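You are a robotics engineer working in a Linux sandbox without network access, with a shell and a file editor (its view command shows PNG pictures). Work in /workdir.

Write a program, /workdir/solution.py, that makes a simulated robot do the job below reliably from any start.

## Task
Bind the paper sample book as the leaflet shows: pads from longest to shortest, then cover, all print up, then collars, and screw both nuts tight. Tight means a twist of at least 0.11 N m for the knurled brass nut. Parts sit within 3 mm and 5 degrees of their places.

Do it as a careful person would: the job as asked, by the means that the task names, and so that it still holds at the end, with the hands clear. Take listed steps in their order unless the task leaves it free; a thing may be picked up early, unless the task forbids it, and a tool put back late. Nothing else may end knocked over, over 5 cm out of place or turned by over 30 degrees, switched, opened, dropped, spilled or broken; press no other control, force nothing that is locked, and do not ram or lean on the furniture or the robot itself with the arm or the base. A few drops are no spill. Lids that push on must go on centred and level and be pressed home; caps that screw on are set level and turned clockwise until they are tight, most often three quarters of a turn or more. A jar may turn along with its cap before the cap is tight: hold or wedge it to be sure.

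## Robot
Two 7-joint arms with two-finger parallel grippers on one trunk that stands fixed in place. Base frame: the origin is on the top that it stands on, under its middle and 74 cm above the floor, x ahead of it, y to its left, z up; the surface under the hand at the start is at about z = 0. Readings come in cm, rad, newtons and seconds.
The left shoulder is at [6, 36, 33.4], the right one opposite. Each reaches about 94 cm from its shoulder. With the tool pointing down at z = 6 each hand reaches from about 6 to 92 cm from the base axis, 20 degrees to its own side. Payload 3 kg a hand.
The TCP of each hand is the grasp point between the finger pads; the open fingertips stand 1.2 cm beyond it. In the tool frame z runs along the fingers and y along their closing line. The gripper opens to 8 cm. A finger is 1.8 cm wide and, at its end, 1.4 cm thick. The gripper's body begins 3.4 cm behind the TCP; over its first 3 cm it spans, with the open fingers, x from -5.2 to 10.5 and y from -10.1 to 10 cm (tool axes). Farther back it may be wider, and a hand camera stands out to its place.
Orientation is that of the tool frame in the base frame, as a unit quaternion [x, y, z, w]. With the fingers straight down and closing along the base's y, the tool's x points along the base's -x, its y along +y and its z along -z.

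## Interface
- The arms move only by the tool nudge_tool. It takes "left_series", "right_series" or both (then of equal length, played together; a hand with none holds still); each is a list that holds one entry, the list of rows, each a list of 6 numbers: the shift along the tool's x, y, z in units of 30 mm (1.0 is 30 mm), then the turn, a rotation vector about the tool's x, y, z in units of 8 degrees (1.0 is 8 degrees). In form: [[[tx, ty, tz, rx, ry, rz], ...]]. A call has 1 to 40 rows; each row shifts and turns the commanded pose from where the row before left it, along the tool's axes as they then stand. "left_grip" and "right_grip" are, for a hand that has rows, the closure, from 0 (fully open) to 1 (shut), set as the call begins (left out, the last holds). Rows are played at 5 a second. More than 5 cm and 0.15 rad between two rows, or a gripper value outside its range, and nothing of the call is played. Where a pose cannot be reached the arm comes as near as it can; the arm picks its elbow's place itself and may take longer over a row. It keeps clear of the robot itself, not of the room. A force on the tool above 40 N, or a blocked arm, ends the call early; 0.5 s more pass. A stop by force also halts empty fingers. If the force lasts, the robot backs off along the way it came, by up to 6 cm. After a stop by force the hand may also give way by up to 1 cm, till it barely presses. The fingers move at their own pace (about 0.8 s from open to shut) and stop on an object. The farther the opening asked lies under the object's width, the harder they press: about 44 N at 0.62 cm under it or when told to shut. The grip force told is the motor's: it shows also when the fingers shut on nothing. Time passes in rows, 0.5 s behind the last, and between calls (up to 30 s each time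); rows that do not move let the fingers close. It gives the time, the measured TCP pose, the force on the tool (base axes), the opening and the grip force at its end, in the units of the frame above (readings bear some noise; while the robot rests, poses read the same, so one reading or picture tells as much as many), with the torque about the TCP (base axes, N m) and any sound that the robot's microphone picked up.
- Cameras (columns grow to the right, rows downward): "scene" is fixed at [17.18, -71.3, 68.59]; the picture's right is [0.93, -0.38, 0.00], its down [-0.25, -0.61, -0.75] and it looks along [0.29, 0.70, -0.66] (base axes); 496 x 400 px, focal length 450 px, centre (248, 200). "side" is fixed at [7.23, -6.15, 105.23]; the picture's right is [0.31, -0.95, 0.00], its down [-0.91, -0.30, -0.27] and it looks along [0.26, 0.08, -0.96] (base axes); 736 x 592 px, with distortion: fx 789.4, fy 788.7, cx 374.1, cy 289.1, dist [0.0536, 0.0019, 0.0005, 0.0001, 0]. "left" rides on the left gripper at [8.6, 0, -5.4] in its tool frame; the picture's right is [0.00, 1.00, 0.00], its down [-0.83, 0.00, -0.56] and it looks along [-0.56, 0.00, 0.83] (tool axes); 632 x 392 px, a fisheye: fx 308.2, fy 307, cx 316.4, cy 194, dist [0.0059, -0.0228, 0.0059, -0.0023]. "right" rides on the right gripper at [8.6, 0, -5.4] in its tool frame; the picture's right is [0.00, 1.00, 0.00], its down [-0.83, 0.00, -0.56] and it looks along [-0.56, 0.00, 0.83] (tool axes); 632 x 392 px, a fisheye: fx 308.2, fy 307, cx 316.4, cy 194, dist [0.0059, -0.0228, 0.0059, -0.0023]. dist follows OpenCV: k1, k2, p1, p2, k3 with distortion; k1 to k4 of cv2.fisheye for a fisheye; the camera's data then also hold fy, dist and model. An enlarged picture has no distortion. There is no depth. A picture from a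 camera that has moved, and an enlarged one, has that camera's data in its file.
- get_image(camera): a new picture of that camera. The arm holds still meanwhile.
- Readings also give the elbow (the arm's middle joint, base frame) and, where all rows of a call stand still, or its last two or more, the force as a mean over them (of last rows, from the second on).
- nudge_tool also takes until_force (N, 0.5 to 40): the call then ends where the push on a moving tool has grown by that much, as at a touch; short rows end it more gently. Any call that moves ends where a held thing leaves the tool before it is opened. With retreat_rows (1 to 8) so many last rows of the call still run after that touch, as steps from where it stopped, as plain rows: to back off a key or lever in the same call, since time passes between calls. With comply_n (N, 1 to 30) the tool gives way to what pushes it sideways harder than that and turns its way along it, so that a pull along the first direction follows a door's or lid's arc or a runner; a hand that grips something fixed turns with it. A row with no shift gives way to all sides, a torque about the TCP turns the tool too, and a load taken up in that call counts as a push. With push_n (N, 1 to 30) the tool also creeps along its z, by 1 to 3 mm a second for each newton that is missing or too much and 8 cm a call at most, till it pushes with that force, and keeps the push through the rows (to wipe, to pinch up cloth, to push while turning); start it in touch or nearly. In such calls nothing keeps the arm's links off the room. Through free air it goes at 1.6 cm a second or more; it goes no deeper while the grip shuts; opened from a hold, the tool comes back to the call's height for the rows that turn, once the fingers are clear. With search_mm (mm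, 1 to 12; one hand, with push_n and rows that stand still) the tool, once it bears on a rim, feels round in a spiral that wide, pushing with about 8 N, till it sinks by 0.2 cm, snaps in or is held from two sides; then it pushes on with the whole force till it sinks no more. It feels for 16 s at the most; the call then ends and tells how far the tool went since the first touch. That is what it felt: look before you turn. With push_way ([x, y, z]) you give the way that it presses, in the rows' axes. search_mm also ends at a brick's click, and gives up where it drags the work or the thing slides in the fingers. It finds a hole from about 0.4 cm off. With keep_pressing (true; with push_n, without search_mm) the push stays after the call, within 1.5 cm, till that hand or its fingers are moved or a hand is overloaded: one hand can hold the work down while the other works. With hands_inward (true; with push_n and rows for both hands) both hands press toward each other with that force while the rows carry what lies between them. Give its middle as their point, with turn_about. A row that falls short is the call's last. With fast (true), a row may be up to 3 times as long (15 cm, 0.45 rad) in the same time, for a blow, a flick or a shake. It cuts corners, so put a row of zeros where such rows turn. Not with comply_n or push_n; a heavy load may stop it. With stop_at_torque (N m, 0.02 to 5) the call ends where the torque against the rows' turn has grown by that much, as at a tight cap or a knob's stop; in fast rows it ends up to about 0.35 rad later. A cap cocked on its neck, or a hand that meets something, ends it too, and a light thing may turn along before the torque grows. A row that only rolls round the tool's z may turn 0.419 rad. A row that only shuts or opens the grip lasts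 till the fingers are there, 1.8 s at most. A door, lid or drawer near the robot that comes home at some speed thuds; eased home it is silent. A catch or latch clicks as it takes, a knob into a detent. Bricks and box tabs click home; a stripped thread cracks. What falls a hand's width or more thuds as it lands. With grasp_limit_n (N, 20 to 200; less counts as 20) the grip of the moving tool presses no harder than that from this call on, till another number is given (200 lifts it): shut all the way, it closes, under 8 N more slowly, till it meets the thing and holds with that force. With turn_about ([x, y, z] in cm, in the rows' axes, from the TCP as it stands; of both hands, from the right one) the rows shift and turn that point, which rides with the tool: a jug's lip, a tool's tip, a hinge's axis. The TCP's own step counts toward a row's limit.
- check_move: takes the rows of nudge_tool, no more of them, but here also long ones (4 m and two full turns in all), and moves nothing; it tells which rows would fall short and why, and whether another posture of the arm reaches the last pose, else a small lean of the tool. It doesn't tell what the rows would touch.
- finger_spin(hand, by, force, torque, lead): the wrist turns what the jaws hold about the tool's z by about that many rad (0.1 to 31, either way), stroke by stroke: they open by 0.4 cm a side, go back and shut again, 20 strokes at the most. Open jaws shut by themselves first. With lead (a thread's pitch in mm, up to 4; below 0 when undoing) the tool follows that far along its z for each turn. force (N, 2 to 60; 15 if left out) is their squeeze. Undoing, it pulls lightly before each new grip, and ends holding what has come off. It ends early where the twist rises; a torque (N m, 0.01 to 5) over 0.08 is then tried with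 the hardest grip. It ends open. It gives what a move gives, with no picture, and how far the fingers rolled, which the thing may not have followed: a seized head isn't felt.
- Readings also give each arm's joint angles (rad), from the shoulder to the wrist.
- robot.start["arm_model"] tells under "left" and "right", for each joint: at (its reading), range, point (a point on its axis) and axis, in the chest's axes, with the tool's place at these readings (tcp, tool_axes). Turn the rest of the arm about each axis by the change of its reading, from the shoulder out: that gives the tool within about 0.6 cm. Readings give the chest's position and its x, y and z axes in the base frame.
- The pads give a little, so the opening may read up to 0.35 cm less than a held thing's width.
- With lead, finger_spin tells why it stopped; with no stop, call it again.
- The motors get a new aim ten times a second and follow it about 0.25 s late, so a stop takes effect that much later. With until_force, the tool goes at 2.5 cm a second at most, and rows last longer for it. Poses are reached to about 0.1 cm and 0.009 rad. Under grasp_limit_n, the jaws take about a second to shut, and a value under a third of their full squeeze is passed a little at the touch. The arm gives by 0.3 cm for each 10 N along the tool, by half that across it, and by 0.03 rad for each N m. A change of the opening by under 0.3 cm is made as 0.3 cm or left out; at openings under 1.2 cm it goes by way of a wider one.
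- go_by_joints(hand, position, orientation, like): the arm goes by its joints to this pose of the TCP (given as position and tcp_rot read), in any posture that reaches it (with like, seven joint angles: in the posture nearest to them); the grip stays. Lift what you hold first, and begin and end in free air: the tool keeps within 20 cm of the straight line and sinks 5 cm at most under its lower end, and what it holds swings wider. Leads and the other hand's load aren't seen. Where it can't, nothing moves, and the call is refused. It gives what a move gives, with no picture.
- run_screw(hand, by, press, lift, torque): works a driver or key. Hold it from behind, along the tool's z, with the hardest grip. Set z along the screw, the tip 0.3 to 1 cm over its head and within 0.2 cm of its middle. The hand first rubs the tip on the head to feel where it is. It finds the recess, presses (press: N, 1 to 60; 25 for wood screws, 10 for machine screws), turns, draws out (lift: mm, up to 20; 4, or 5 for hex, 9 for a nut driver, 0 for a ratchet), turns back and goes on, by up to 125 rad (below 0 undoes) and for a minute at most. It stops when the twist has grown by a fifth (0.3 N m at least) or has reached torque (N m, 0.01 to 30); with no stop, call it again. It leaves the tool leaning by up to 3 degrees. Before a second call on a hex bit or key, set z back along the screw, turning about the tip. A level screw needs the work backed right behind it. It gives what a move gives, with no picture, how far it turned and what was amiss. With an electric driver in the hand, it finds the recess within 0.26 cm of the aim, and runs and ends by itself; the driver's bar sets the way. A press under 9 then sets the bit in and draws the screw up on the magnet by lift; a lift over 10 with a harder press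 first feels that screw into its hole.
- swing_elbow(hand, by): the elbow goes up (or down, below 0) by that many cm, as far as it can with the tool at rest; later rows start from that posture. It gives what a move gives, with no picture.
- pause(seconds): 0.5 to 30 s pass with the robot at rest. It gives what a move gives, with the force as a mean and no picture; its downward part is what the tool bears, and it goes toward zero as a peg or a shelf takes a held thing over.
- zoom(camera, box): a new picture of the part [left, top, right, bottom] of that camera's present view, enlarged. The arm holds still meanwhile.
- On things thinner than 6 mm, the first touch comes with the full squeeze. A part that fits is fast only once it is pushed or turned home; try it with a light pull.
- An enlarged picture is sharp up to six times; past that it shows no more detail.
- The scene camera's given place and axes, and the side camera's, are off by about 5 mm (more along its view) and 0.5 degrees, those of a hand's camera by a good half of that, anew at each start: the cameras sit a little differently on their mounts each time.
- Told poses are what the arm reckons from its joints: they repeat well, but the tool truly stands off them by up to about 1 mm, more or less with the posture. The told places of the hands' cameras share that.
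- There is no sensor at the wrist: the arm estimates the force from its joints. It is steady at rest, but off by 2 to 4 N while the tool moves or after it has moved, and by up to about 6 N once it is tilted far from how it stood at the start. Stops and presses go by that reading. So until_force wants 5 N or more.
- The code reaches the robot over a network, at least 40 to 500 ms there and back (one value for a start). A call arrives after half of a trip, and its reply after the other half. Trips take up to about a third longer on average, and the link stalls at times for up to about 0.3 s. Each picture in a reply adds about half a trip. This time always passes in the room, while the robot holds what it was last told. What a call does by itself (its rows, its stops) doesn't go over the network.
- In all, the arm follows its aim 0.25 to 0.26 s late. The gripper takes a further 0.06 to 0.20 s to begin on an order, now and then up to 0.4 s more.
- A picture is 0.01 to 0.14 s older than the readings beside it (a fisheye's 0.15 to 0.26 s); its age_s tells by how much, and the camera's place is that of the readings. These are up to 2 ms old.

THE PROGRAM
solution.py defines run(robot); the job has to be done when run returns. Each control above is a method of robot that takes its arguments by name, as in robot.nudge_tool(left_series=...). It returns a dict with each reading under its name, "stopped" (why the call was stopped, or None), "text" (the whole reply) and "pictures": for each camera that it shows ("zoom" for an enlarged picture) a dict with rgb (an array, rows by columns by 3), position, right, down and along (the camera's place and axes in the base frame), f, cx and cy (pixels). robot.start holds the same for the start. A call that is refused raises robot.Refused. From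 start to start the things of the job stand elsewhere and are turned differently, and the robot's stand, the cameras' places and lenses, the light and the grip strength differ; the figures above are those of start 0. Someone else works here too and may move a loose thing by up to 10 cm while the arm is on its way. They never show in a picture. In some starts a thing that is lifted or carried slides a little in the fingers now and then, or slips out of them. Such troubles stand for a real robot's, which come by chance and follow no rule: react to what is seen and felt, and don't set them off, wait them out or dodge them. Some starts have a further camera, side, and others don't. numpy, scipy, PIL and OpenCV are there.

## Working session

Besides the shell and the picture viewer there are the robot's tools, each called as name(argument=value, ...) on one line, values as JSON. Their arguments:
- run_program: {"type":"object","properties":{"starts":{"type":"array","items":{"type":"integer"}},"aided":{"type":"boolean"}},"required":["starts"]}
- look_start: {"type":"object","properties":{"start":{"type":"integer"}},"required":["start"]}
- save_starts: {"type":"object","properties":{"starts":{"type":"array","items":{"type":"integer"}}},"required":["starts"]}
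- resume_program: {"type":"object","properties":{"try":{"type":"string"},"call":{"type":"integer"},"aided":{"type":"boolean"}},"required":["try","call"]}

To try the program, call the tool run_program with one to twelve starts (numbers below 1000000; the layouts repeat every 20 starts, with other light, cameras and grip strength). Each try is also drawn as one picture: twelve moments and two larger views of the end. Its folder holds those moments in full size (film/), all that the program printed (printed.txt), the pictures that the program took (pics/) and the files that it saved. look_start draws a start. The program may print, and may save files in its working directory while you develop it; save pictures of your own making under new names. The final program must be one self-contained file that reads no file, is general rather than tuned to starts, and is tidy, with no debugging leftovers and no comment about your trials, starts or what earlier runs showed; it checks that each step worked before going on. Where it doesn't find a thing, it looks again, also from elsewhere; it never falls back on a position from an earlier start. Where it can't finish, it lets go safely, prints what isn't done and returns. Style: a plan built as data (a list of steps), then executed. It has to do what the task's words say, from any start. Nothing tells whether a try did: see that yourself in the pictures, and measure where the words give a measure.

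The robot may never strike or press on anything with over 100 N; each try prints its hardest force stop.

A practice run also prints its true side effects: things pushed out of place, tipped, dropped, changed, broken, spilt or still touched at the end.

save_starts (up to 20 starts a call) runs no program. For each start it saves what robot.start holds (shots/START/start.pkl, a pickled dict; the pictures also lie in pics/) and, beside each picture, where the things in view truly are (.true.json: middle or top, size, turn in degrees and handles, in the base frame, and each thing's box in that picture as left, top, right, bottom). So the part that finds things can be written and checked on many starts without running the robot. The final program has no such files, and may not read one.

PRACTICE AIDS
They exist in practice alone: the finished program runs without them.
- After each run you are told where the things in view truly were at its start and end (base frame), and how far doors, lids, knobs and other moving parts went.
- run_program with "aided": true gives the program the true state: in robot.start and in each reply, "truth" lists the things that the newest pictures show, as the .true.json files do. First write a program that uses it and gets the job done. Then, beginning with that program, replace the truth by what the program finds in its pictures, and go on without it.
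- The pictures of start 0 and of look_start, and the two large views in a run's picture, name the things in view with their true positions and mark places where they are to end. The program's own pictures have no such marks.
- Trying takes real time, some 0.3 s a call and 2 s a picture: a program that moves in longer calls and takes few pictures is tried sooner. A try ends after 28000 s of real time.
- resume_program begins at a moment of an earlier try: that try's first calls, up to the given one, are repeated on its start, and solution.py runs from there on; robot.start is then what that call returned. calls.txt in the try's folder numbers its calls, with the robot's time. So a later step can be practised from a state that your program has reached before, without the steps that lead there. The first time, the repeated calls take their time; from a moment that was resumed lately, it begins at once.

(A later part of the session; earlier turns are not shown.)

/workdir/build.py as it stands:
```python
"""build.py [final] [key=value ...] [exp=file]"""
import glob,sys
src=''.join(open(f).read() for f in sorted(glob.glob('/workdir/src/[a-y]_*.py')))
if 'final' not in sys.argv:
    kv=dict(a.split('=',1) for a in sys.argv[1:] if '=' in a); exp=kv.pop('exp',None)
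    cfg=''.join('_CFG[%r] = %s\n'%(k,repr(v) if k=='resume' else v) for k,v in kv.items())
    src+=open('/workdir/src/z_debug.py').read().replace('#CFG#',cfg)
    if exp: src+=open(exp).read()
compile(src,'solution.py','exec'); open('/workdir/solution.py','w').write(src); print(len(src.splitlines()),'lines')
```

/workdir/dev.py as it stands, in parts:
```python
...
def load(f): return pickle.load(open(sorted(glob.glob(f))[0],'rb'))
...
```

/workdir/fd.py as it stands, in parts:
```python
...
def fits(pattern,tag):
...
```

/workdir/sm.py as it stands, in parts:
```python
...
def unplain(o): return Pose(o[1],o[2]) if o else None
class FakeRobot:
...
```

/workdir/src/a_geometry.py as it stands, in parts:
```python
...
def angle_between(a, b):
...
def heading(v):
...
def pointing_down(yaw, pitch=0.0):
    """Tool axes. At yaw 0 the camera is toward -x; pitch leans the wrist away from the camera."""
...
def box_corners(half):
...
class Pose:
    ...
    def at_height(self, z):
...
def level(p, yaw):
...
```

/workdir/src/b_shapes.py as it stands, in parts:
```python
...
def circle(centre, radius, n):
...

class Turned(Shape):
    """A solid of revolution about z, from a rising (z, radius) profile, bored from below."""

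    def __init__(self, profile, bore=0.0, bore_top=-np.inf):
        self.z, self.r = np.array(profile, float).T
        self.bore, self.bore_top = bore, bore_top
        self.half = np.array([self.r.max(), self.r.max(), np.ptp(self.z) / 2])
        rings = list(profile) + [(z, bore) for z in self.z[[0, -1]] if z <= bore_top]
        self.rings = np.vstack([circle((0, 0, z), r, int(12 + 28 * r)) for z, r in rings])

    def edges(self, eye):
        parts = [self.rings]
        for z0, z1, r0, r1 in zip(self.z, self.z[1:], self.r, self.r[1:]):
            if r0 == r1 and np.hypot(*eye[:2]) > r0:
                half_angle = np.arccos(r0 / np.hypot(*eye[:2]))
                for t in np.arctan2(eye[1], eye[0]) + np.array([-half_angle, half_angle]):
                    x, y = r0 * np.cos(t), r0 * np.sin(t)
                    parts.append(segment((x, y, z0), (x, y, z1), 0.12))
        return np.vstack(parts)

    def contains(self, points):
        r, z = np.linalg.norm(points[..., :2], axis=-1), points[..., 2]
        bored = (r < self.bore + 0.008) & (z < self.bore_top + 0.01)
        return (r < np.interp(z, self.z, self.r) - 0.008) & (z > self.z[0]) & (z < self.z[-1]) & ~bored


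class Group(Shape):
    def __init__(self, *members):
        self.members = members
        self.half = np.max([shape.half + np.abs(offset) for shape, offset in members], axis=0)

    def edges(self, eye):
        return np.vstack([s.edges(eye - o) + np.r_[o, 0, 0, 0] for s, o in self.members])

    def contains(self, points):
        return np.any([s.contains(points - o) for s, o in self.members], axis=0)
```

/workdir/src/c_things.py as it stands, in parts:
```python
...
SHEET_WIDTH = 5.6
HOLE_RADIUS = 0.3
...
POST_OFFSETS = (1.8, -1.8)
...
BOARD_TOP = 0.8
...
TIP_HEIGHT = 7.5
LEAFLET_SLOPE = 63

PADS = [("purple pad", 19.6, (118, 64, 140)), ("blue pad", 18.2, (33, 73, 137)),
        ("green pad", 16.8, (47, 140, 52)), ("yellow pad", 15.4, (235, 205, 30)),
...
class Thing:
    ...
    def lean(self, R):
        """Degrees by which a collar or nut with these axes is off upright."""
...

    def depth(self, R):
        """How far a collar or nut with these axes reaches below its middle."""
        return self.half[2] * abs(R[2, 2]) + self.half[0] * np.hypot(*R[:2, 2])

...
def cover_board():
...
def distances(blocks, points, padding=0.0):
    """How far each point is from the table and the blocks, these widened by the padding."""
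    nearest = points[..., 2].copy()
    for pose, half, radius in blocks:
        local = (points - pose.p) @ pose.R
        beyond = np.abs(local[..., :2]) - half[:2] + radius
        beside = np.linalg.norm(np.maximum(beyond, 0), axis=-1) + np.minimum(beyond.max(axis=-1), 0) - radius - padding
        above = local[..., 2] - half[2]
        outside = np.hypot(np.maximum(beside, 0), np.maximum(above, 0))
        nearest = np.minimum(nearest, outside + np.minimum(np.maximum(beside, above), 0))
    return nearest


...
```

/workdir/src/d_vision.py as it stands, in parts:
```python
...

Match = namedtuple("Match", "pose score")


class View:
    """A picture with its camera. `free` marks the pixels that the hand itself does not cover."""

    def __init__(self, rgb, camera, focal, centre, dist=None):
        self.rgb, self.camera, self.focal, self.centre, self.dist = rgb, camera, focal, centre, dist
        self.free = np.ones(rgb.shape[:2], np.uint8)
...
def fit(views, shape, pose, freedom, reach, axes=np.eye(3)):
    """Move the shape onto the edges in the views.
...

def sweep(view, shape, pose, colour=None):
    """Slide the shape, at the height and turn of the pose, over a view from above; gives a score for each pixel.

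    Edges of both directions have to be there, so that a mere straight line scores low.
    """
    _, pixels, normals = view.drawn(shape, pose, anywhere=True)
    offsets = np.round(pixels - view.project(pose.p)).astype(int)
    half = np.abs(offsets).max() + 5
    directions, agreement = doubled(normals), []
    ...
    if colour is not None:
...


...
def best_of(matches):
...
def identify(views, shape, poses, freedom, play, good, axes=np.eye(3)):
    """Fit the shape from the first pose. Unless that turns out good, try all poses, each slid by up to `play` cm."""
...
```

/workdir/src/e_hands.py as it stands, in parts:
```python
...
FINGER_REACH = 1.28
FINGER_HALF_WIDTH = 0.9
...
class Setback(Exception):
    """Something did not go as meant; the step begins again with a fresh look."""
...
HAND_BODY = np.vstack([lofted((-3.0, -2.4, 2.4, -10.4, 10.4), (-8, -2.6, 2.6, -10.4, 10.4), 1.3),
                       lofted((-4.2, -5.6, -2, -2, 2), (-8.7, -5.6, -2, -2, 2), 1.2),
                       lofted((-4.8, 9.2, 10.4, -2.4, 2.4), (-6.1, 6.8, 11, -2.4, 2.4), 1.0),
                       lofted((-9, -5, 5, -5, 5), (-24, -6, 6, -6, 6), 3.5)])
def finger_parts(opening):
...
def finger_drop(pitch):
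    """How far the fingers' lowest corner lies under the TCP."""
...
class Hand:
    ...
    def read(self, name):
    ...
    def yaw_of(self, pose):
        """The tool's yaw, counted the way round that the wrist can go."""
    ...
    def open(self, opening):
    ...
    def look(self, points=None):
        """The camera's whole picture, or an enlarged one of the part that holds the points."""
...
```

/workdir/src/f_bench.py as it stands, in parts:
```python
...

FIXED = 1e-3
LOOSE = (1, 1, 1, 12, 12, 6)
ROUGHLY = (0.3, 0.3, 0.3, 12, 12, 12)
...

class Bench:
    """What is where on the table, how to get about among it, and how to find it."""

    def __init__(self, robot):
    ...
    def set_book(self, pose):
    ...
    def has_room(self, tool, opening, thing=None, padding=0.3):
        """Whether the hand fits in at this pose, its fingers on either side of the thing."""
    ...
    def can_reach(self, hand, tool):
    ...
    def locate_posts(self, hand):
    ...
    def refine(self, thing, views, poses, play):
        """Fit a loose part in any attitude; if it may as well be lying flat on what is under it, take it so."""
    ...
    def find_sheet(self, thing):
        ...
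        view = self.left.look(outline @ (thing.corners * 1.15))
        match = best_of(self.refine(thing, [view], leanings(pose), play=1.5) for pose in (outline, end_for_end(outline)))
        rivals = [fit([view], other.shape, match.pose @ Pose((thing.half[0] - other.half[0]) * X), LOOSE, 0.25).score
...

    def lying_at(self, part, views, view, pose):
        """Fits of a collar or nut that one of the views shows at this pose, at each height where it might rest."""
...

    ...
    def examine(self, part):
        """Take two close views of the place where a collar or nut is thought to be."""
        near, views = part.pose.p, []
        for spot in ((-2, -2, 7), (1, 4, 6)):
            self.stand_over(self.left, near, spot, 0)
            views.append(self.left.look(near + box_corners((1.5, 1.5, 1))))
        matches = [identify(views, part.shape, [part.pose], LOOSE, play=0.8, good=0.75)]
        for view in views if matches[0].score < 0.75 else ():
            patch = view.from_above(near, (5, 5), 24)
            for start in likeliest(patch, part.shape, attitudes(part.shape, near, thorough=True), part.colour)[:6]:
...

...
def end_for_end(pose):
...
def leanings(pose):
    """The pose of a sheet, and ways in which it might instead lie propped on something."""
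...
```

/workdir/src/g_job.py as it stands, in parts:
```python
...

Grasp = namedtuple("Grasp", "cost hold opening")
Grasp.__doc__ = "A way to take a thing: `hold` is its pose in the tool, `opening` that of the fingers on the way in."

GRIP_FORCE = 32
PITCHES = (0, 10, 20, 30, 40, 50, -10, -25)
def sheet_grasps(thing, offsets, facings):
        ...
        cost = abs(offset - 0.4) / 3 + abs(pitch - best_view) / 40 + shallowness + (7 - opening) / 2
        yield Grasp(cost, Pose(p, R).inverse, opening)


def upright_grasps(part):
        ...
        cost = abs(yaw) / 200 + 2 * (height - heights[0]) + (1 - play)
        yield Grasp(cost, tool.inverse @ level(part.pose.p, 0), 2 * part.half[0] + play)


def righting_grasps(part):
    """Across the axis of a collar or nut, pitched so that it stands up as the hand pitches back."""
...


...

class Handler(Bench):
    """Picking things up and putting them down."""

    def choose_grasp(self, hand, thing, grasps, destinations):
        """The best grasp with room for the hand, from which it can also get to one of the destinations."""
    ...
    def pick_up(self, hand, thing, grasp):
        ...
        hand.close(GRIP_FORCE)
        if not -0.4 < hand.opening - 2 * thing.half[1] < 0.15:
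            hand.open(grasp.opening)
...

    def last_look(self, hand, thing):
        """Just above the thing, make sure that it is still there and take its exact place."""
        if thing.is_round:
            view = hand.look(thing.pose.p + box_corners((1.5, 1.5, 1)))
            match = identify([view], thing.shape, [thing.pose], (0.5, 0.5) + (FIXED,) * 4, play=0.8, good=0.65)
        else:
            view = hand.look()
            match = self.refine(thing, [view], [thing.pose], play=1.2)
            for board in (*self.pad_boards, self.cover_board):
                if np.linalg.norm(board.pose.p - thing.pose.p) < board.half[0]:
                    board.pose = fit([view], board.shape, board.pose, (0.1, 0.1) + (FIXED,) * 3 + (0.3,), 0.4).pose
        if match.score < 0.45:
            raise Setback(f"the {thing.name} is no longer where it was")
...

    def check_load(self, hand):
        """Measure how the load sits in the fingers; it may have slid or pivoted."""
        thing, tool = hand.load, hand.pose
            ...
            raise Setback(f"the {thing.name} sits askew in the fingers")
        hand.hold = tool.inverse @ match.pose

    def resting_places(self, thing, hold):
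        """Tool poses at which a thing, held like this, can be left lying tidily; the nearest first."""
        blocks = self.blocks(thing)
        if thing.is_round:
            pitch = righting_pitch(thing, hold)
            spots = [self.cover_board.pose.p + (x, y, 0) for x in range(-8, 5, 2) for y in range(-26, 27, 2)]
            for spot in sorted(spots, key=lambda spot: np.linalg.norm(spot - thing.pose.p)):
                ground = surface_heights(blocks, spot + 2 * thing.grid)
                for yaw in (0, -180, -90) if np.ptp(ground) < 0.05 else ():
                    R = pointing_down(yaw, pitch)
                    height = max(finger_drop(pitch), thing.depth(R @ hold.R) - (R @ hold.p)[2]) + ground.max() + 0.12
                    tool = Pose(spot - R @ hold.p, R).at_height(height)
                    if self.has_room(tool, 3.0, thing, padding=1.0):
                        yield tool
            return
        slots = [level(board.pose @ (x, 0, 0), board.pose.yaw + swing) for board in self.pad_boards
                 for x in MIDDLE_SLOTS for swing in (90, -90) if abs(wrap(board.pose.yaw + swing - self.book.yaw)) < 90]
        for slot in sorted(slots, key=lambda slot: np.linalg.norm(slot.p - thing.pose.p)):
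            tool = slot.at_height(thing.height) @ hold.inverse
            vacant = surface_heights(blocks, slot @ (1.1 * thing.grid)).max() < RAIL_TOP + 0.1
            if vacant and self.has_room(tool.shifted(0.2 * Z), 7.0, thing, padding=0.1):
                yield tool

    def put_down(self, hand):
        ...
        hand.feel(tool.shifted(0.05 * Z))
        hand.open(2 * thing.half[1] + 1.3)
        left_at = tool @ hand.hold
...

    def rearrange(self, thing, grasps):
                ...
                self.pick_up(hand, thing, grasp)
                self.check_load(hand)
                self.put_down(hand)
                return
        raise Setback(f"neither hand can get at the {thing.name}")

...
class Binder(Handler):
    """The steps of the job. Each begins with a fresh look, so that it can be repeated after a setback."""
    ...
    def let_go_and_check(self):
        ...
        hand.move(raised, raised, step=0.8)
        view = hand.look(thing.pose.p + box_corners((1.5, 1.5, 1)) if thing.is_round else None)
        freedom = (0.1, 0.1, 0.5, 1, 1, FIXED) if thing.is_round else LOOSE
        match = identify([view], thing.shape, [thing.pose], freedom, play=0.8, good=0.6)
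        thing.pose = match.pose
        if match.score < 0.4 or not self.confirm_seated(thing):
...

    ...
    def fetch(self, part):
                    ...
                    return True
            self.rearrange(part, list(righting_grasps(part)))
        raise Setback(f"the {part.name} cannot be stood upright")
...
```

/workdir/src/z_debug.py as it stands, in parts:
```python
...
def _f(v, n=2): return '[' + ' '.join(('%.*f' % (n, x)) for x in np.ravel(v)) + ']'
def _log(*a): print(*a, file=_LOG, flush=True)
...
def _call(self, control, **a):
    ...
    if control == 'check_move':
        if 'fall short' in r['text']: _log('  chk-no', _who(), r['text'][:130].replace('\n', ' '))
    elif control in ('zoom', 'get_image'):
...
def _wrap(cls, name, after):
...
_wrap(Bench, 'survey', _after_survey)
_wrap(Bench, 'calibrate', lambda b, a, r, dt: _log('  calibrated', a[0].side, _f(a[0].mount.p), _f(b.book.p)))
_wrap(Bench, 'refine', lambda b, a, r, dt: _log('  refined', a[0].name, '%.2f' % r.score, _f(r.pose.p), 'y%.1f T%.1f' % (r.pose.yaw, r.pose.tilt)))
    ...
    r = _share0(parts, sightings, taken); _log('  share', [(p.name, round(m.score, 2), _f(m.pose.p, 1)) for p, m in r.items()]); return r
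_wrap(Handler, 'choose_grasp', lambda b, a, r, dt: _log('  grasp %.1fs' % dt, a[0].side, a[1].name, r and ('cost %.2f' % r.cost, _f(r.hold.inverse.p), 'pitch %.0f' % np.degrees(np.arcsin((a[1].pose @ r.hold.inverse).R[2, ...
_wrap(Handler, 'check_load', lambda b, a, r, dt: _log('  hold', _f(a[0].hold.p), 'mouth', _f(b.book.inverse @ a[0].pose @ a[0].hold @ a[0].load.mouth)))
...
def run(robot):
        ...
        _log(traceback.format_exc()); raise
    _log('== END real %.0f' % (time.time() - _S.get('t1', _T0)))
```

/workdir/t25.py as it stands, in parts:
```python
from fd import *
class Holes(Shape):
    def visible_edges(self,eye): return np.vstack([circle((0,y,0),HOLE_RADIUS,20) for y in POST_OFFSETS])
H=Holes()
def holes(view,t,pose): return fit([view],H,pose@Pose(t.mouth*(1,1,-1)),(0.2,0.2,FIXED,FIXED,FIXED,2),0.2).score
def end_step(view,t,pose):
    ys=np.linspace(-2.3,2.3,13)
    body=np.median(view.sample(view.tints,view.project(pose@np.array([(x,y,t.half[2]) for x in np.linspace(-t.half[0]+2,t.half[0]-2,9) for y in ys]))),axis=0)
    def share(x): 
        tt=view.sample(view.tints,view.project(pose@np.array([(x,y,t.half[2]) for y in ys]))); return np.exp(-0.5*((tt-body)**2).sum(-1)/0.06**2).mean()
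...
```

```bash
cd /workdir && for s in 41 54 50 44 42; do echo "=== $s"; grep -v "chk-no" runs/033_start$s/log.txt | grep -B6 -E "SETBACK.*(settle|hides|slipped)" | cut -c1-175; done
```

```text
=== 41
  fit058 check_load<pass_shoulder<slide_on s0.79 [29.54 4.94 6.27] y90.7 T0.4 0.0s vs orange paper [-0.06 0.04 -0.03] y-89 T0
  hold [-0.65 0.00 0.70] mouth [-0.04 -0.02 -1.52]
  #210 l feel<slide_on<add_sheet t297.8 r823 [29.53 5.51 4.77] y-89 p10 o5.50/31 F[1 0 1] M[-0.07 0.22 0.08]    
  #211 l open<let_go_and_check<slide_on t298.8 r824 [29.52 5.51 4.75] y-90 p10 o7.23/0 F[0 -0 1] M[-0.06 0.13 0.06]    
  #212 l let_go_and_check<slide_on<add_sheet t300.5 r827 [29.50 5.55 8.21] y-90 p10 o7.23/0 F[1 -1 -0] M[0.03 0.03 0.05]    
  fit059 let_go_and_check<slide_on<add_sheet s0.60 [29.53 5.08 3.57] y90.8 T6.1 0.1s vs orange paper [-0.07 0.08 0.17] y-89 T0
!! SETBACK the orange pad did not settle in its place
--
  #415 l settle<pick_up<fetch t533.6 r1437 [49.25 14.72 3.07] y0 p-0 o2.50/0 F[1 -0 0] M[-0.10 0.27 0.12]    
  #416 l settle<pick_up<fetch t534.6 r1438 [49.30 14.63 3.07] y0 p-0 o2.50/0 F[0 -0 1] M[-0.04 0.16 0.15]    
  #417 l feel<pick_up<fetch t537.9 r1443 [49.28 14.69 1.48] y0 p-0 o2.50/0 F[0 -2 2] M[0.19 0.03 0.03]    
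  #418 l close<pick_up<fetch t538.9 r1445 [49.28 14.69 1.49] y0 p-0 o1.31/31 F[0 -2 2] M[0.20 0.02 0.02]    
  #419 l pick_up<fetch<add_collar t540.5 r1446 [49.29 14.65 5.01] y0 p-0 o1.31/31 F[1 -1 0] M[-0.03 0.09 -0.05]    
  #422 l travel<sight_posts<enter t542.0 r1449 [39.84 11.63 7.87] y-23 p0 o0.00/24 F[1 0 0] M[-0.01 0.18 0.11] STOP stopped in row 5 (left hand): the held thing left the tool;
!! SETBACK the collar slipped out of the fingers
--
  fit135 last_look<pick_up<fetch s0.88 [49.87 -13.27 0.72] y-0.0 T0.0 0.0s vs knurled bras [-0.03 -0.07 0.02] y-116 T0
  #498 l settle<pick_up<fetch t607.5 r1631 [49.87 -13.01 3.16] y0 p0 o2.78/0 F[1 -0 1] M[-0.02 0.15 0.16]    
  #499 l settle<pick_up<fetch t608.4 r1633 [49.90 -13.25 3.29] y0 p-0 o2.78/0 F[1 -1 1] M[-0.16 0.23 0.17]    
  #500 l feel<pick_up<fetch t611.8 r1636 [49.93 -13.26 1.66] y0 p-0 o2.78/0 F[2 -0 1] M[-0.10 0.18 0.05]    
  #501 l close<pick_up<fetch t612.8 r1637 [49.93 -13.27 1.66] y0 p-0 o1.70/31 F[2 -0 1] M[-0.11 0.18 0.05]    
  #502 l pick_up<fetch<add_nut t614.5 r1640 [49.92 -13.24 5.18] y0 p-0 o0.00/25 F[0 -0 1] M[0.02 0.07 0.08] STOP stopped in row 5 (left hand): the held thing left the tool; th
!! SETBACK the nut slipped out of the fingers
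=== 54
  fit058 check_load<pass_shoulder<slide_on s0.77 [29.53 5.05 6.18] y90.0 T0.7 0.0s vs orange paper [-0.07 -0.05 -0.02] y-90 T0
  hold [-0.76 -0.04 0.94] mouth [-0.04 0.01 -1.63]
  #199 l feel<slide_on<add_sheet t314.1 r869 [29.56 5.65 4.83] y-90 p10 o5.51/29 F[0 -1 -1] M[0.03 0.00 0.01]    
  #200 l open<let_go_and_check<slide_on t315.4 r872 [29.57 5.67 4.83] y-90 p10 o7.20/0 F[0 -1 -1] M[0.04 0.01 -0.01]    
  #201 l let_go_and_check<slide_on<add_sheet t317.3 r876 [29.53 5.67 8.26] y-90 p10 o7.20/0 F[1 1 -1] M[-0.25 0.15 -0.19]    
  fit059 let_go_and_check<slide_on<add_sheet s0.56 [29.50 5.22 3.63] y89.9 T7.7 0.1s vs orange paper [-0.10 0.12 0.23] y-90 T0
!! SETBACK the orange pad did not settle in its place
=== 50
  fit094 refine<last_look<pick_up s0.59 [43.97 10.46 1.63] y89.8 T0.2 0.1s vs front cover [-0.03 -0.04 -0.17] y-90 T0
  refined cover 0.59 [43.97 10.46 1.75] y89.8 T0.0
  #319 l settle<pick_up<add_sheet t487.9 r1223 [43.97 11.21 4.61] y-90 p0 o6.97/0 F[0 -1 1] M[0.36 -0.03 -0.04]    
  #320 l feel<pick_up<add_sheet t491.4 r1229 [43.95 11.13 3.03] y-90 p0 o6.97/0 F[0 -1 1] M[0.20 -0.13 -0.06]    
  #321 l close<pick_up<add_sheet t492.8 r1233 [43.95 11.22 3.06] y-90 p0 o5.49/30 F[0 -1 2] M[0.26 -0.12 -0.02]    
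  #322 l pick_up<add_sheet t493.8 r1238 [43.88 11.19 4.12] y-90 p0 o3.75/0 F[1 -0 -2] M[0.16 -0.01 -0.08] STOP stopped in row 2 (left hand): the held thing left the tool; the 
!! SETBACK the cover slipped out of the fingers
--
  fit106 check_load<pass_shoulder<slide_on s0.66 [29.44 7.80 6.20] y89.4 T2.0 0.3s vs front cover [0.14 0.10 0.40] y-91 T2
  hold [-0.01 0.10 1.08] mouth [0.02 -0.01 -1.45]
  #359 l feel<slide_on<add_sheet t561.3 r1546 [29.37 7.47 7.23] y-92 p19 o5.46/30 F[3 1 2] M[0.03 0.06 0.12]    
  #360 l open<let_go_and_check<slide_on t562.4 r1551 [29.37 7.46 7.23] y-92 p19 o7.17/0 F[3 1 1] M[0.00 0.07 0.10]    
  #361 l let_go_and_check<slide_on<add_sheet t564.3 r1553 [29.35 7.52 10.70] y-92 p19 o7.17/0 F[0 1 -2] M[0.07 -0.08 -0.14]    
  fit107 let_go_and_check<slide_on<add_sheet s0.62 [29.36 7.81 5.74] y88.6 T2.5 0.0s vs front cover [0.06 0.01 0.14] y-91 T0
!! SETBACK the cover did not settle in its place
=== 44
  refined purple pad 0.65 [32.16 25.44 1.90] y-90.2 T0.0
  #61 l settle<pick_up<add_sheet t91.9 r334 [32.38 24.37 4.49] y89 p-25 o6.96/0 F[1 0 -1] M[0.09 0.01 0.47]    
  #62 l settle<pick_up<add_sheet t92.9 r336 [32.20 24.43 4.41] y89 p-25 o6.96/0 F[2 0 -1] M[0.14 0.21 0.41]    
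  #63 l feel<pick_up<add_sheet t96.4 r339 [32.17 24.43 2.83] y89 p-25 o6.96/0 F[3 -1 -1] M[0.21 0.17 0.43]    
  #64 l close<pick_up<add_sheet t97.6 r342 [32.17 24.42 2.83] y89 p-25 o5.52/30 F[3 -1 -1] M[0.20 0.16 0.43]    
  #65 l pick_up<add_sheet t99.2 r344 [32.16 24.46 6.27] y89 p-25 o5.52/30 F[1 -2 -1] M[0.30 0.21 0.09]    
!! SETBACK the purple pad hides the posts
=== 42
  fit034 refine<last_look<pick_up s0.89 [23.61 -26.50 1.87] y90.2 T0.2 0.0s vs green paper  [0.01 0.00 -0.03] y-90 T0
  refined green pad 0.88 [23.61 -26.50 1.90] y90.2 T0.0
  #112 l settle<pick_up<add_sheet t213.9 r551 [23.56 -26.01 4.29] y-90 p10 o7.00/0 F[-0 -0 0] M[0.04 -0.05 0.01]    
  #113 l feel<pick_up<add_sheet t217.7 r555 [23.49 -26.06 2.75] y-90 p10 o7.00/0 F[-1 -2 -0] M[0.18 -0.13 0.12]    
  #114 l close<pick_up<add_sheet t219.4 r558 [23.49 -26.06 2.76] y-90 p10 o5.51/29 F[-1 -2 -0] M[0.19 -0.12 0.13]    
  #115 l pick_up<add_sheet t221.0 r561 [23.57 -26.00 5.63] y-90 p10 o4.11/0 F[-1 0 0] M[0.02 -0.08 -0.09] STOP stopped in row 5 (left hand): the held thing left the tool; the 
!! SETBACK the green pad slipped out of the fingers
```

```bash
cd /workdir && python3 - <<'EOF'
p='src/b_shapes.py'; s=open(p).read()
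s=s.replace('''class Turned(Shape):''','''class Holes(Shape):
    """The upper rims of a sheet's two holes, about the point midway between them."""

    def visible_edges(self, eye):
        return np.vstack([circle((0, y, 0), HOLE_RADIUS, 20) for y in POST_OFFSETS])


class Turned(Shape):''')
s=s.replace('''& (z < self.z[-1]) & ~bored
''','''& (z < self.z[-1]) & ~bored

    def contacts(self, direction):
        """Where a flat jaw touches it that comes from this direction."""
        radial = direction * (1, 1, 0)
        points = np.outer(self.z, Z) + np.outer(self.r, radial / max(np.linalg.norm(radial), 0.3))
        return points[points @ direction > (points @ direction).max() - 0.03]
''')
open(p,'w').write(s)

p='src/c_things.py'; s=open(p).read()
s=s.replace('''    def depth(self, R):''','''    def unrest(self, R):
        """Least if a collar or nut with these axes would come to stand when let go, next least if it lies on its side."""
        return min(self.lean(R), TOPPLING_LEAN + abs(self.lean(R) - 90))

    def depth(self, R):''')
s=s.replace("LEAFLET_SLOPE = 63\n","LEAFLET_SLOPE = 63\nTOPPLING_LEAN = 35\n")
open(p,'w').write(s)

p='src/d_vision.py'; s=open(p).read()
s=s.replace('''def sweep(view, shape, pose, colour=None):''','''def holes_shown(view, thing, pose):
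    """How clearly the holes of a sheet show where this pose has them."""
    return fit([view], Holes(), pose @ Pose(thing.mouth * (1, 1, -1)), (0.2, 0.2, FIXED, FIXED, FIXED, 2), 0.2).score


def sweep(view, shape, pose, colour=None):''')
s=s.replace('''Match = namedtuple("Match", "pose score")
''','''Match = namedtuple("Match", "pose score")

FIXED = 1e-3
LOOSE = (1, 1, 1, 12, 12, 6)
ROUGHLY = (0.3, 0.3, 0.3, 12, 12, 12)
LEVEL = (1, 1, 1, FIXED, FIXED, 4)
LYING_FLAT = (1, 1, FIXED, FIXED, FIXED, 4)
''')
open(p,'w').write(s)

p='src/f_bench.py'; s=open(p).read()
a=s.index('\nFIXED = 1e-3'); b=s.index('\n\nclass Bench')
s=s[:a]+s[b:]
a=s.index('        match = best_of(self.refine(thing, [view], leanings(pose), play=1.5)'); b=s.index('    def lying_at(')
s=s[:a]+'''        matches = [self.refine(thing, [view], leanings(pose), play=1.5) for pose in (outline, end_for_end(outline))]
        matches.append(self.refine(thing, [view], [end_for_end(best_of(matches).pose)], play=0.5))
        pose = max(matches, key=lambda match: match.score + holes_shown(view, thing, match.pose)).pose
        lengths = {other: fit([view], other.shape, pose @ Pose((thing.half[0] - other.half[0]) * X), LOOSE, 0.25).score
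                   for other in self.sheets if abs(other.half[0] - thing.half[0]) < 1}
        if holes_shown(view, thing, pose) < 0.42 or lengths[thing] < max(0.45, max(lengths.values()) - 0.06):
            thing.mirages.append(outline.p)
            raise Setback(f"what looked like the {thing.name} is something else")
        thing.pose = pose

    def refit_boards(self, views, near):
        """Take the exact places of the boards near a point from close views."""
        for board in (*self.pad_boards, self.cover_board):
            if (np.abs(board.pose.inverse @ near)[:2] < board.half[:2] + 4).all():
                board.pose = fit(views, board.shape, board.pose, (0.2, 0.2, FIXED, FIXED, FIXED, 0.5), 0.5).pose

'''+s[b:]
s=s.replace('''        near, views = part.pose.p, []
''','''        near, views, surroundings = part.pose.p, [], []
''')
s=s.replace('''            views.append(self.left.look(near + box_corners((1.5, 1.5, 1))))
''','''            views.append(self.left.look(near + box_corners((1.5, 1.5, 1))))
            surroundings.append(self.left.look())
        self.refit_boards(surroundings, near)
''')
open(p,'w').write(s)

p='src/g_job.py'; s=open(p).read()
s=s.replace('''Grasp = namedtuple("Grasp", "cost hold opening")
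Grasp.__doc__ = "A way to take a thing: `hold` is its pose in the tool, `opening` that of the fingers on the way in."
''','''Grasp = namedtuple("Grasp", "cost hold width opening")
Grasp.__doc__ = "A way to take a thing: its pose in the tool, its width there, and the fingers' opening on the way in."
''')
s=s.replace("yield Grasp(cost, Pose(p, R).inverse, opening)","yield Grasp(cost, Pose(p, R).inverse, SHEET_WIDTH, opening)")
s=s.replace("level(part.pose.p, 0), 2 * part.half[0] + play)","level(part.pose.p, 0), 2 * part.half[0], 2 * part.half[0] + play)")
a=s.index('def righting_grasps(part):'); b=s.index('class Handler(Bench):')
s=s[:a]+'''def shifting_grasps(part):
    """All ways to pinch a collar or nut. Best are those from which the hand, by pitching, can stand it up."""
    for yaw, pitch in itertools.product(heading(part.pose.R[:, 2]) + np.arange(0, 360, 15), PITCHES):
        R = pointing_down(yaw, pitch).T @ part.pose.R
        sides = [part.shape.contacts(side * R[1]) @ R.T for side in (1, -1)]
        line = sides[0].mean(axis=0) - sides[1].mean(axis=0)
        cost = part.unrest(pointing_down(0, righting_pitch(part, R)) @ R) / 12 + angle_between(line, Y) / 15
        for x, z, play in itertools.product((0, 0.3, -0.3, 0.55, -0.55), (0.45, 0.7, 0.95), (1.0, 0.55)):
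            inside = min(np.minimum(FINGER_HALF_WIDTH - np.abs(points[:, 0] + x), FINGER_REACH - points[:, 2] - z).max()
                         for points in sides)
            if inside > 0.25:
                yield Grasp(cost + abs(pitch) / 100 + abs(x) + z - play, Pose((x, 0, z), R), line[1], line[1] + play)


def righting_pitch(part, R):
    """The pitch at which to set down a collar or nut that has these axes in the tool."""
    return min(range(-25, 51, 5), key=lambda pitch: part.unrest(pointing_down(0, pitch) @ R))


'''+s[b:]
s=s.replace("if not -0.4 < hand.opening - 2 * thing.half[1] < 0.15:","if not -0.45 < hand.opening - grasp.width < 0.2:")
s=s.replace('''            for board in (*self.pad_boards, self.cover_board):
                if np.linalg.norm(board.pose.p - thing.pose.p) < board.half[0]:
                    board.pose = fit([view], board.shape, board.pose, (0.1, 0.1) + (FIXED,) * 3 + (0.3,), 0.4).pose
''','''            self.refit_boards([view], thing.pose.p)
''')
s=s.replace('''        """Measure how the load sits in the fingers; it may have slid or pivoted."""''','''        """Measure how the load sits in the fingers; it may have slid or pivoted. Gives the picture."""''')
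s=s.replace('''        hand.hold = tool.inverse @ match.pose

''','''        hand.hold = tool.inverse @ match.pose
        return view

''')
a=s.index('    def resting_places(self, thing, hold):'); b=s.index('        slots = [level(board.pose')
s=s[:a]+'''    def resting_places(self, thing, hold):
        """Tool poses at which a thing, held like this, can be left lying tidily; the nearest first."""
        return self.open_spots(thing, hold) if thing.is_round else self.vacant_slots(thing, hold)

    def open_spots(self, part, hold):
        """On the emptied pad boards, a tipped part lying lengthwise so that the hand can pitch freely over it."""
        pitch = righting_pitch(part, hold.R)
        turns = [pointing_down(yaw, pitch) for yaw in sorted(range(-180, 180, 15), key=abs)]
        turns = [R for R in turns if part.unrest(R @ hold.R) < TOPPLING_LEAN or abs((R @ hold.R)[1, 2]) < 0.14][:12]
        spots = [board.pose @ (x, y, BOARD_TOP / 2) for board in self.pad_boards for x in (-3, 3) for y in (-7.3, 7.3)]
        for spot in sorted(spots, key=lambda spot: np.linalg.norm(spot - part.pose.p)):
            if all(self.has_room(Pose(spot + 2 * Z, pointing_down(0, extreme)), 3.0, part) for extreme in (-25, 50)):
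                for R in turns[:2]:
                    height = max(finger_drop(pitch), part.depth(R @ hold.R) - (R @ hold.p)[2]) + spot[2] + 0.12
                    tool = Pose(spot - R @ hold.p, R).at_height(height)
                    if self.has_room(tool, 3.2, part):
                        yield tool

    def vacant_slots(self, thing, hold):
        blocks = self.blocks(thing)
'''+s[b:]
s=s.replace("hand.open(2 * thing.half[1] + 1.3)","hand.open(hand.opening + 1.4)")
s=s.replace("list(righting_grasps(part))","list(shifting_grasps(part))")
s=s.replace('''                self.check_load(hand)
                self.locate_posts(hand)
                return
''','''                view = self.check_load(hand)
                if not thing.is_round and holes_shown(view, thing, hand.pose @ hand.hold) < 0.45:
                    raise Setback(f"the holes of the {thing.name} are not at this end")
                self.locate_posts(hand)
                return
''')
s=s.replace('''        view = hand.look(thing.pose.p + box_corners((1.5, 1.5, 1)) if thing.is_round else None)
        freedom = (0.1, 0.1, 0.5, 1, 1, FIXED) if thing.is_round else LOOSE
        match = identify([view], thing.shape, [thing.pose], freedom, play=0.8, good=0.6)
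''','''        if thing.is_round:
            view = hand.look(thing.pose.p + box_corners((1.5, 1.5, 1)))
            match = identify([view], thing.shape, [thing.pose], (0.1, 0.1, 0.5, 1, 1, FIXED), play=0.8, good=0.6)
        else:
            match = self.refine(thing, [hand.look()], [thing.pose], play=0.8)
''')
open(p,'w').write(s)

p='src/z_debug.py'; s=open(p).read()
s=s.replace("_wrap(Bench, 'calibrate',","_wrap(Bench, 'refit_boards', lambda b, a, r, dt: _log('  boards', [(_f(t.pose.p[:2]), round(t.pose.yaw, 1)) for t in (*b.pad_boards, b.cover_board)]))\n_wrap(Bench, 'calibrate',")
s=s.replace("    _log('== END real %.0f' % (time.time() - _S.get('t1', _T0)))","    import resource; _log('== END real %.0f rss %d MB' % (time.time() - _S.get('t1', _T0), resource.getrusage(0).ru_maxrss / 1024))")
s=s.replace("'pitch %.0f' % np.degrees(np.arcsin((a[1].pose @ r.hold.inverse).R[2, 0])), r.opening)","'pitch %.0f' % np.degrees(np.arcsin((a[1].pose @ r.hold.inverse).R[2, 0])), _f(r.hold.R[:, 2]), round(r.opening, 2))")
s=s.replace("r['text'][:130]","r['text'][22:110]")
open(p,'w').write(s)
EOF
cat > t26.py <<'EOF'
from fd import *
def state(run,step):
    st=pickle.load(open('runs/%s/state%02d.pkl'%(run,step),'rb')); b=Binder(FakeRobot()); b.book=unplain(st['book'])
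    for t,(p,s,bd) in zip(b.things,st['things']): t.pose,t.seat,t.bound=unplain(p),unplain(s),bd
    b.can_reach=lambda h,tool: -200<h.yaw_of(tool)<50
    return b
if __name__=='__main__':
  for run,step,part in (('033_start42',11,1),('033_start43',10,0),('033_start54',11,1),('033_start57',10,0),('033_start50',13,3),('033_start52',13,3),('033_start59',13,3),('033_start58',4,1),('033_start58',4,0)):
    b=state(run,step); P=(b.collars+b.nuts)[part]
    if run[-2:] in '42 43 54 57 50':
        F=[F for n,tag,F in fits(run,'refine<examine')][-1]; P.pose=Pose(*F['pose'])
    if step<10:
        for t in b.sheets: t.bound=True
        b.set_book(b.book)
    t0=time.time(); G=list(shifting_grasps(P)); t1=time.time(); g=b.choose_grasp(b.left,P,G,b.resting_places)
    print(run,P.name,P.pose.p,'axis',P.pose.R[:,2],'board',b.cover_board.pose.p[:2],len(G),'%.1f %.1fs'%(t1-t0,time.time()-t1))
    if g:
        tool=P.pose@g.hold.inverse; d=next(b.resting_places(P,g.hold))
        print('    cost %.2f'%g.cost,g.hold.p,'w%.2f o%.2f'%(g.width,g.opening),'yaw %.0f pitch %.0f'%(b.left.yaw_of(tool),np.degrees(np.arcsin(tool.R[2,0]))),'-> ',d.p,'yaw %.0f'%b.left.yaw_of(d),righting_pitch(P,g.hold.R),'lean %.0f'%P.lean((d@g.hold).R))
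EOF
python3 t26.py
```

```text
033_start42 collar [40.018 -5.094  0.707] axis [ 1.    -0.016 -0.003] board [44.669  2.285] 3148 0.2 13.9s
    cost 3.53 [-0.55  0.    0.95] w1.50 o2.50 yaw -1 pitch 10 ->  [ 33.221 -19.145   2.702] yaw 0 10 lean 90
033_start43 collar [39.661  2.592  0.674] axis [-0.999  0.046 -0.006] board [44.091  2.036] 3160 0.6 10.5s
    cost 3.20 [0.55 0.   0.7 ] w1.50 o2.50 yaw -183 pitch -0 ->  [33.917 23.236  2.372] yaw 0 0 lean 90
033_start54 collar [39.635 -0.254  0.764] axis [-0.721  0.021  0.692] board [43.803  2.214] 4012 0.5 6.0s
    cost 2.05 [-0.55  0.    0.95] w1.50 o2.50 yaw -2 pitch 20 ->  [ 33.722 -18.912   2.545] yaw 0 50 lean 16
033_start57 collar [ 42.008 -12.218   0.776] axis [ 0.132 -0.73   0.671] board [43.708  2.   ] 4064 0.3 24.2s
033_start50 nut [ 48.886 -12.98    0.825] axis [ 0.552 -0.834  0.002] board [44.289  1.901] 3952 0.3 25.3s
033_start52 nut [49.33  2.65  0.82] axis [ 0.997  0.076 -0.   ] board [43.856  1.907] 3960 0.4 0.4s
    cost 2.62 [0.  0.  0.7] w1.80 o2.80 yaw 4 pitch 0 ->  [33.325 23.063  2.52 ] yaw 0 0 lean 90
033_start59 nut [ 38.058 -11.226   0.971] axis [ 0.153 -0.028  0.988] board [43.598 -2.826] 2600 0.3 0.2s
    cost 0.09 [0.3 0.  0.7] w1.80 o2.80 yaw -190 pitch 0 ->  [ 33.808 -25.726   2.336] yaw 0 10 lean 1
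033_start58 collar [39.553 -5.598  0.782] axis [-0.66   0.049  0.75 ] board [43.605 -2.859] 4112 0.5 30.3s
033_start58 collar [41.552 -1.659  1.258] axis [ 0.008 -0.006  1.   ] board [43.605 -2.859] 5376 0.5 1.4s
    cost -0.00 [0.   0.   0.95] w1.50 o2.50 yaw -38 pitch -0 ->  [32.507 18.842  2.277] yaw 0 0 lean 1
```

```bash
cd /workdir && cat > t27.py <<'EOF'
from t26 import *
for run,step,part in (('033_start57',10,0),('033_start50',13,3)):
    b=state(run,step); P=(b.collars+b.nuts)[part]
    F=[F for n,tag,F in fits(run,'refine<examine')][-1]; P.pose=Pose(*F['pose'])
    print(run,[(t.name,t.pose.p.round(1).tolist(),round(t.pose.yaw)) for t in b.supports+[b.leaflet]+b.collars+b.nuts])
    names=[(t.name,k) for t in b.things if t is not P for k in t.blocks()]
    R=[]
    for g in shifting_grasps(P):
        tool=P.pose@g.hold.inverse; fp=tool@np.vstack(finger_parts(g.opening)); bp=tool@HAND_BODY
        f=distances([k for n,k in names],fp,0.05).min()
        if f<-0.15: continue
        bd=distances([k for n,k in names],bp,0.3).min()
        R.append((min(f-0.07,bd-0.05),f,bd,g,tool))
    R.sort(key=lambda r:-r[0])
    for m,f,bd,g,tool in R[:6]:
        fp=tool@np.vstack(finger_parts(g.opening)); bp=tool@HAND_BODY
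        print('  %.2f f%.2f b%.2f'%(m,f,bd),min(names,key=lambda nk:distances([nk[1]],fp+0*Z,0.05).min())[0],min(names,key=lambda nk:distances([nk[1]],bp,0.3).min())[0],g.hold.p,'cost %.1f o%.2f yaw %.0f pitch %.0f'%(g.cost,g.opening,b.left.yaw_of(tool),np.degrees(np.arcsin(tool.R[2,0]))),b.can_reach(b.left,tool))
EOF
python3 t27.py
```

```text
033_start57 [('mat', [29.4, 1.8, 0.1], 90), ('pad board', [36.3, 30.3, 0.4], 0), ('pad board', [36.3, -26.7, 0.4], 0), ('cover board', [43.7, 2.0, 0.4], 90), ('leaflet', [59.8, 1.8, 13.2], -90), ('collar', [42.0, -12.2, 0.8], -79), ('collar', [38.3, -13.1, 0.6], 0), ('nut', [40.3, 3.7, 1.7], 0), ('nut', [49.2, 15.7, 0.9], 0)]
  0.02 f0.09 b1.49 cover board cover board [-0.55  0.    0.95] cost 3.6 o2.05 yaw -260 pitch 30 False
  -0.01 f0.06 b1.02 cover board cover board [0.55 0.   0.95] cost 4.3 o2.05 yaw -80 pitch -25 True
  -0.01 f0.06 b1.49 cover board cover board [-0.55  0.    0.95] cost 3.1 o2.50 yaw -260 pitch 30 False
  -0.04 f0.03 b2.55 cover board cover board [-0.55  0.    0.95] cost 2.6 o2.05 yaw -260 pitch 20 False
  -0.05 f0.02 b1.02 cover board cover board [0.55 0.   0.95] cost 3.8 o2.50 yaw -80 pitch -25 True
  -0.05 f0.02 b0.46 cover board cover board [0.3  0.   0.95] cost 5.2 o2.18 yaw -95 pitch -25 True
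033_start50 [('mat', [29.7, 1.9, 0.1], 90), ('pad board', [36.7, -26.6, 0.4], 0), ('pad board', [36.7, 30.4, 0.4], 0), ('cover board', [44.3, 1.9, 0.4], 90), ('leaflet', [60.3, 1.9, 13.2], -90), ('collar', [27.7, 10.8, 6.2], 89), ('collar', [31.3, 10.7, 6.2], 89), ('nut', [27.7, 10.8, 7.7], 89), ('nut', [48.9, -13.0, 0.8], -97)]
  -0.06 f0.01 b0.72 pad board cover board [-0.55  0.    0.95] cost 4.3 o2.63 yaw -206 pitch 40 False
  -0.06 f0.01 b0.56 pad board cover board [-0.3   0.    0.95] cost 4.0 o2.63 yaw -206 pitch 40 False
  -0.07 f0.00 b1.65 pad board cover board [0.   0.   0.95] cost 3.6 o2.63 yaw -206 pitch 30 False
  -0.07 f-0.00 b0.37 mat cover board [-0.3  0.   0.7] cost 4.8 o2.56 yaw -221 pitch 40 False
  -0.08 f-0.01 b0.73 pad board leaflet [-0.55  0.    0.95] cost 3.9 o2.63 yaw -26 pitch 0 True
  -0.08 f-0.01 b0.62 pad board leaflet [-0.55  0.    0.7 ] cost 3.6 o2.63 yaw -26 pitch 0 True
```

```bash
cd /workdir && python3 - <<'EOF'
p='src/b_shapes.py'; s=open(p).read()
a=s.index('        radial = direction * (1, 1, 0)'); b=s.index('class Group(Shape):')
s=s[:a]+'''        along = self.rings[:, :3] @ direction
        return self.rings[along > along.max() - 0.04, :3]


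'''+s[b:]
open(p,'w').write(s)
p='src/g_job.py'; s=open(p).read()
a=s.index('        line = sides[0].mean'); b=s.index('def righting_pitch(')
s=s[:a]+'''        width, askew = np.ptp(np.vstack(sides)[:, 1]), 45 - abs(angle_between(R[:, 2], Y) % 90 - 45)
        cost = part.unrest(pointing_down(0, righting_pitch(part, R)) @ R) / 12 + askew / 15 + abs(pitch) / 100
        for x, z in itertools.product(np.linspace(-0.75, 0.75, 7), np.linspace(0.45, 1.45, 5)):
            inside = min(np.minimum(FINGER_HALF_WIDTH - np.abs(points[:, 0] + x), FINGER_REACH - points[:, 2] - z).max()
                         for points in sides)
            for play in (1.0, 0.55) if inside > 0.28 else ():
                yield Grasp(cost + 2 * x ** 2 + 2 * (z - 0.4) ** 2 + (1 - play), Pose((x, 0, z), R), width, width + play)


'''+s[b:]
open(p,'w').write(s)
p='src/c_things.py'; s=open(p).read()
s=s.replace('''    """How far each point is from the table and the blocks, these widened by the padding."""
    nearest = points[..., 2].copy()
    for pose, half, radius in blocks:
        local = (points - pose.p) @ pose.R
''','''    """How far each point is from the table and the blocks, these widened by the padding; 2 cm at most."""
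    nearest = np.minimum(points[..., 2], 2.0)
    flat = points.reshape(-1, 3)
    middle, spread = (flat.max(axis=0) + flat.min(axis=0)) / 2, np.ptp(flat, axis=0) / 2
    for pose, half, radius in blocks:
        gaps = (middle - pose.p) @ pose.R
        if (np.r_[np.abs(gaps[:2]), gaps[2]] - spread @ np.abs(pose.R) - half > 2 + padding).any():
            continue
        local = (points - pose.p) @ pose.R
''')
open(p,'w').write(s)
EOF
python3 t26.py
```

```text
033_start42 collar [40.018 -5.094  0.707] axis [ 1.    -0.016 -0.003] board [44.669  2.285] 5184 0.4 3.8s
    cost 4.23 [-0.75  0.    0.7 ] w1.50 o2.50 yaw -1 pitch 0 ->  [ 32.848 -19.145   2.371] yaw 0 0 lean 90
033_start43 collar [39.661  2.592  0.674] axis [-0.999  0.046 -0.006] board [44.091  2.036] 5156 0.3 2.5s
    cost 3.76 [-0.75  0.    0.7 ] w1.50 o2.50 yaw -3 pitch 40 ->  [32.392 23.236  2.46 ] yaw 0 -25 lean 25
033_start54 collar [39.635 -0.254  0.764] axis [-0.721  0.021  0.692] board [43.803  2.214] 5632 0.3 1.7s
    cost 1.40 [-0.75  0.    0.7 ] w1.50 o2.50 yaw -2 pitch 0 ->  [ 33.313 -18.912   2.461] yaw 0 45 lean 1
033_start57 collar [ 42.008 -12.218   0.776] axis [ 0.132 -0.73   0.671] board [43.708  2.   ] 5666 0.3 3.4s
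    cost 1.88 [-0.25  0.    1.2 ] w1.50 o2.50 yaw -80 pitch 30 ->  [ 32.675 -19.366   2.43 ] yaw 0 -20 lean 2
033_start50 nut [ 48.886 -12.98    0.825] axis [ 0.552 -0.834  0.002] board [44.289  1.901] 6460 0.4 5.5s
    cost 5.14 [0.   0.   1.45] w1.44 o2.44 yaw 34 pitch -0 ->  [ 33.696 -20.368   2.753] yaw -90 50 lean 90
033_start52 nut [49.33  2.65  0.82] axis [ 0.997  0.076 -0.   ] board [43.856  1.907] 6250 0.5 0.4s
    cost 3.10 [0.  0.  0.7] w1.80 o2.80 yaw 4 pitch 0 ->  [33.325 23.063  2.52 ] yaw 0 0 lean 90
033_start59 nut [ 38.058 -11.226   0.971] axis [ 0.153 -0.028  0.988] board [43.598 -2.826] 4056 0.5 0.4s
    cost 0.39 [0.25 0.   0.7 ] w1.80 o2.80 yaw -190 pitch 0 ->  [ 33.759 -25.726   2.336] yaw 0 10 lean 1
033_start58 collar [39.553 -5.598  0.782] axis [-0.66   0.049  0.75 ] board [43.605 -2.859] 5652 0.5 8.3s
    cost 3.82 [-0.75  0.    0.95] w1.50 o2.50 yaw -4 pitch 30 ->  [ 33.744 -23.584   2.752] yaw 0 50 lean 21
033_start58 collar [41.552 -1.659  1.258] axis [ 0.008 -0.006  1.   ] board [43.605 -2.859] 9604 0.6 2.1s
    cost 0.65 [0.   0.   0.95] w1.50 o2.50 yaw -38 pitch -0 ->  [32.507 18.842  2.277] yaw 0 0 lean 1
```

```bash
cd /workdir && python3 - <<'EOF'
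p='src/g_job.py'; s=open(p).read()
s=s.replace("key=lambda pitch: part.unrest(pointing_down(0, pitch) @ R))","key=lambda pitch: part.unrest(pointing_down(0, pitch) @ R) + abs(pitch) / 10)")
open(p,'w').write(s)
EOF
python3 build.py stop=14 limit=5400; du -sh runs; df -h /workdir | tail -1
```

```text
1769 lines
2.6G	runs
/dev/vda        252G  4.2G   78G   6% /
```

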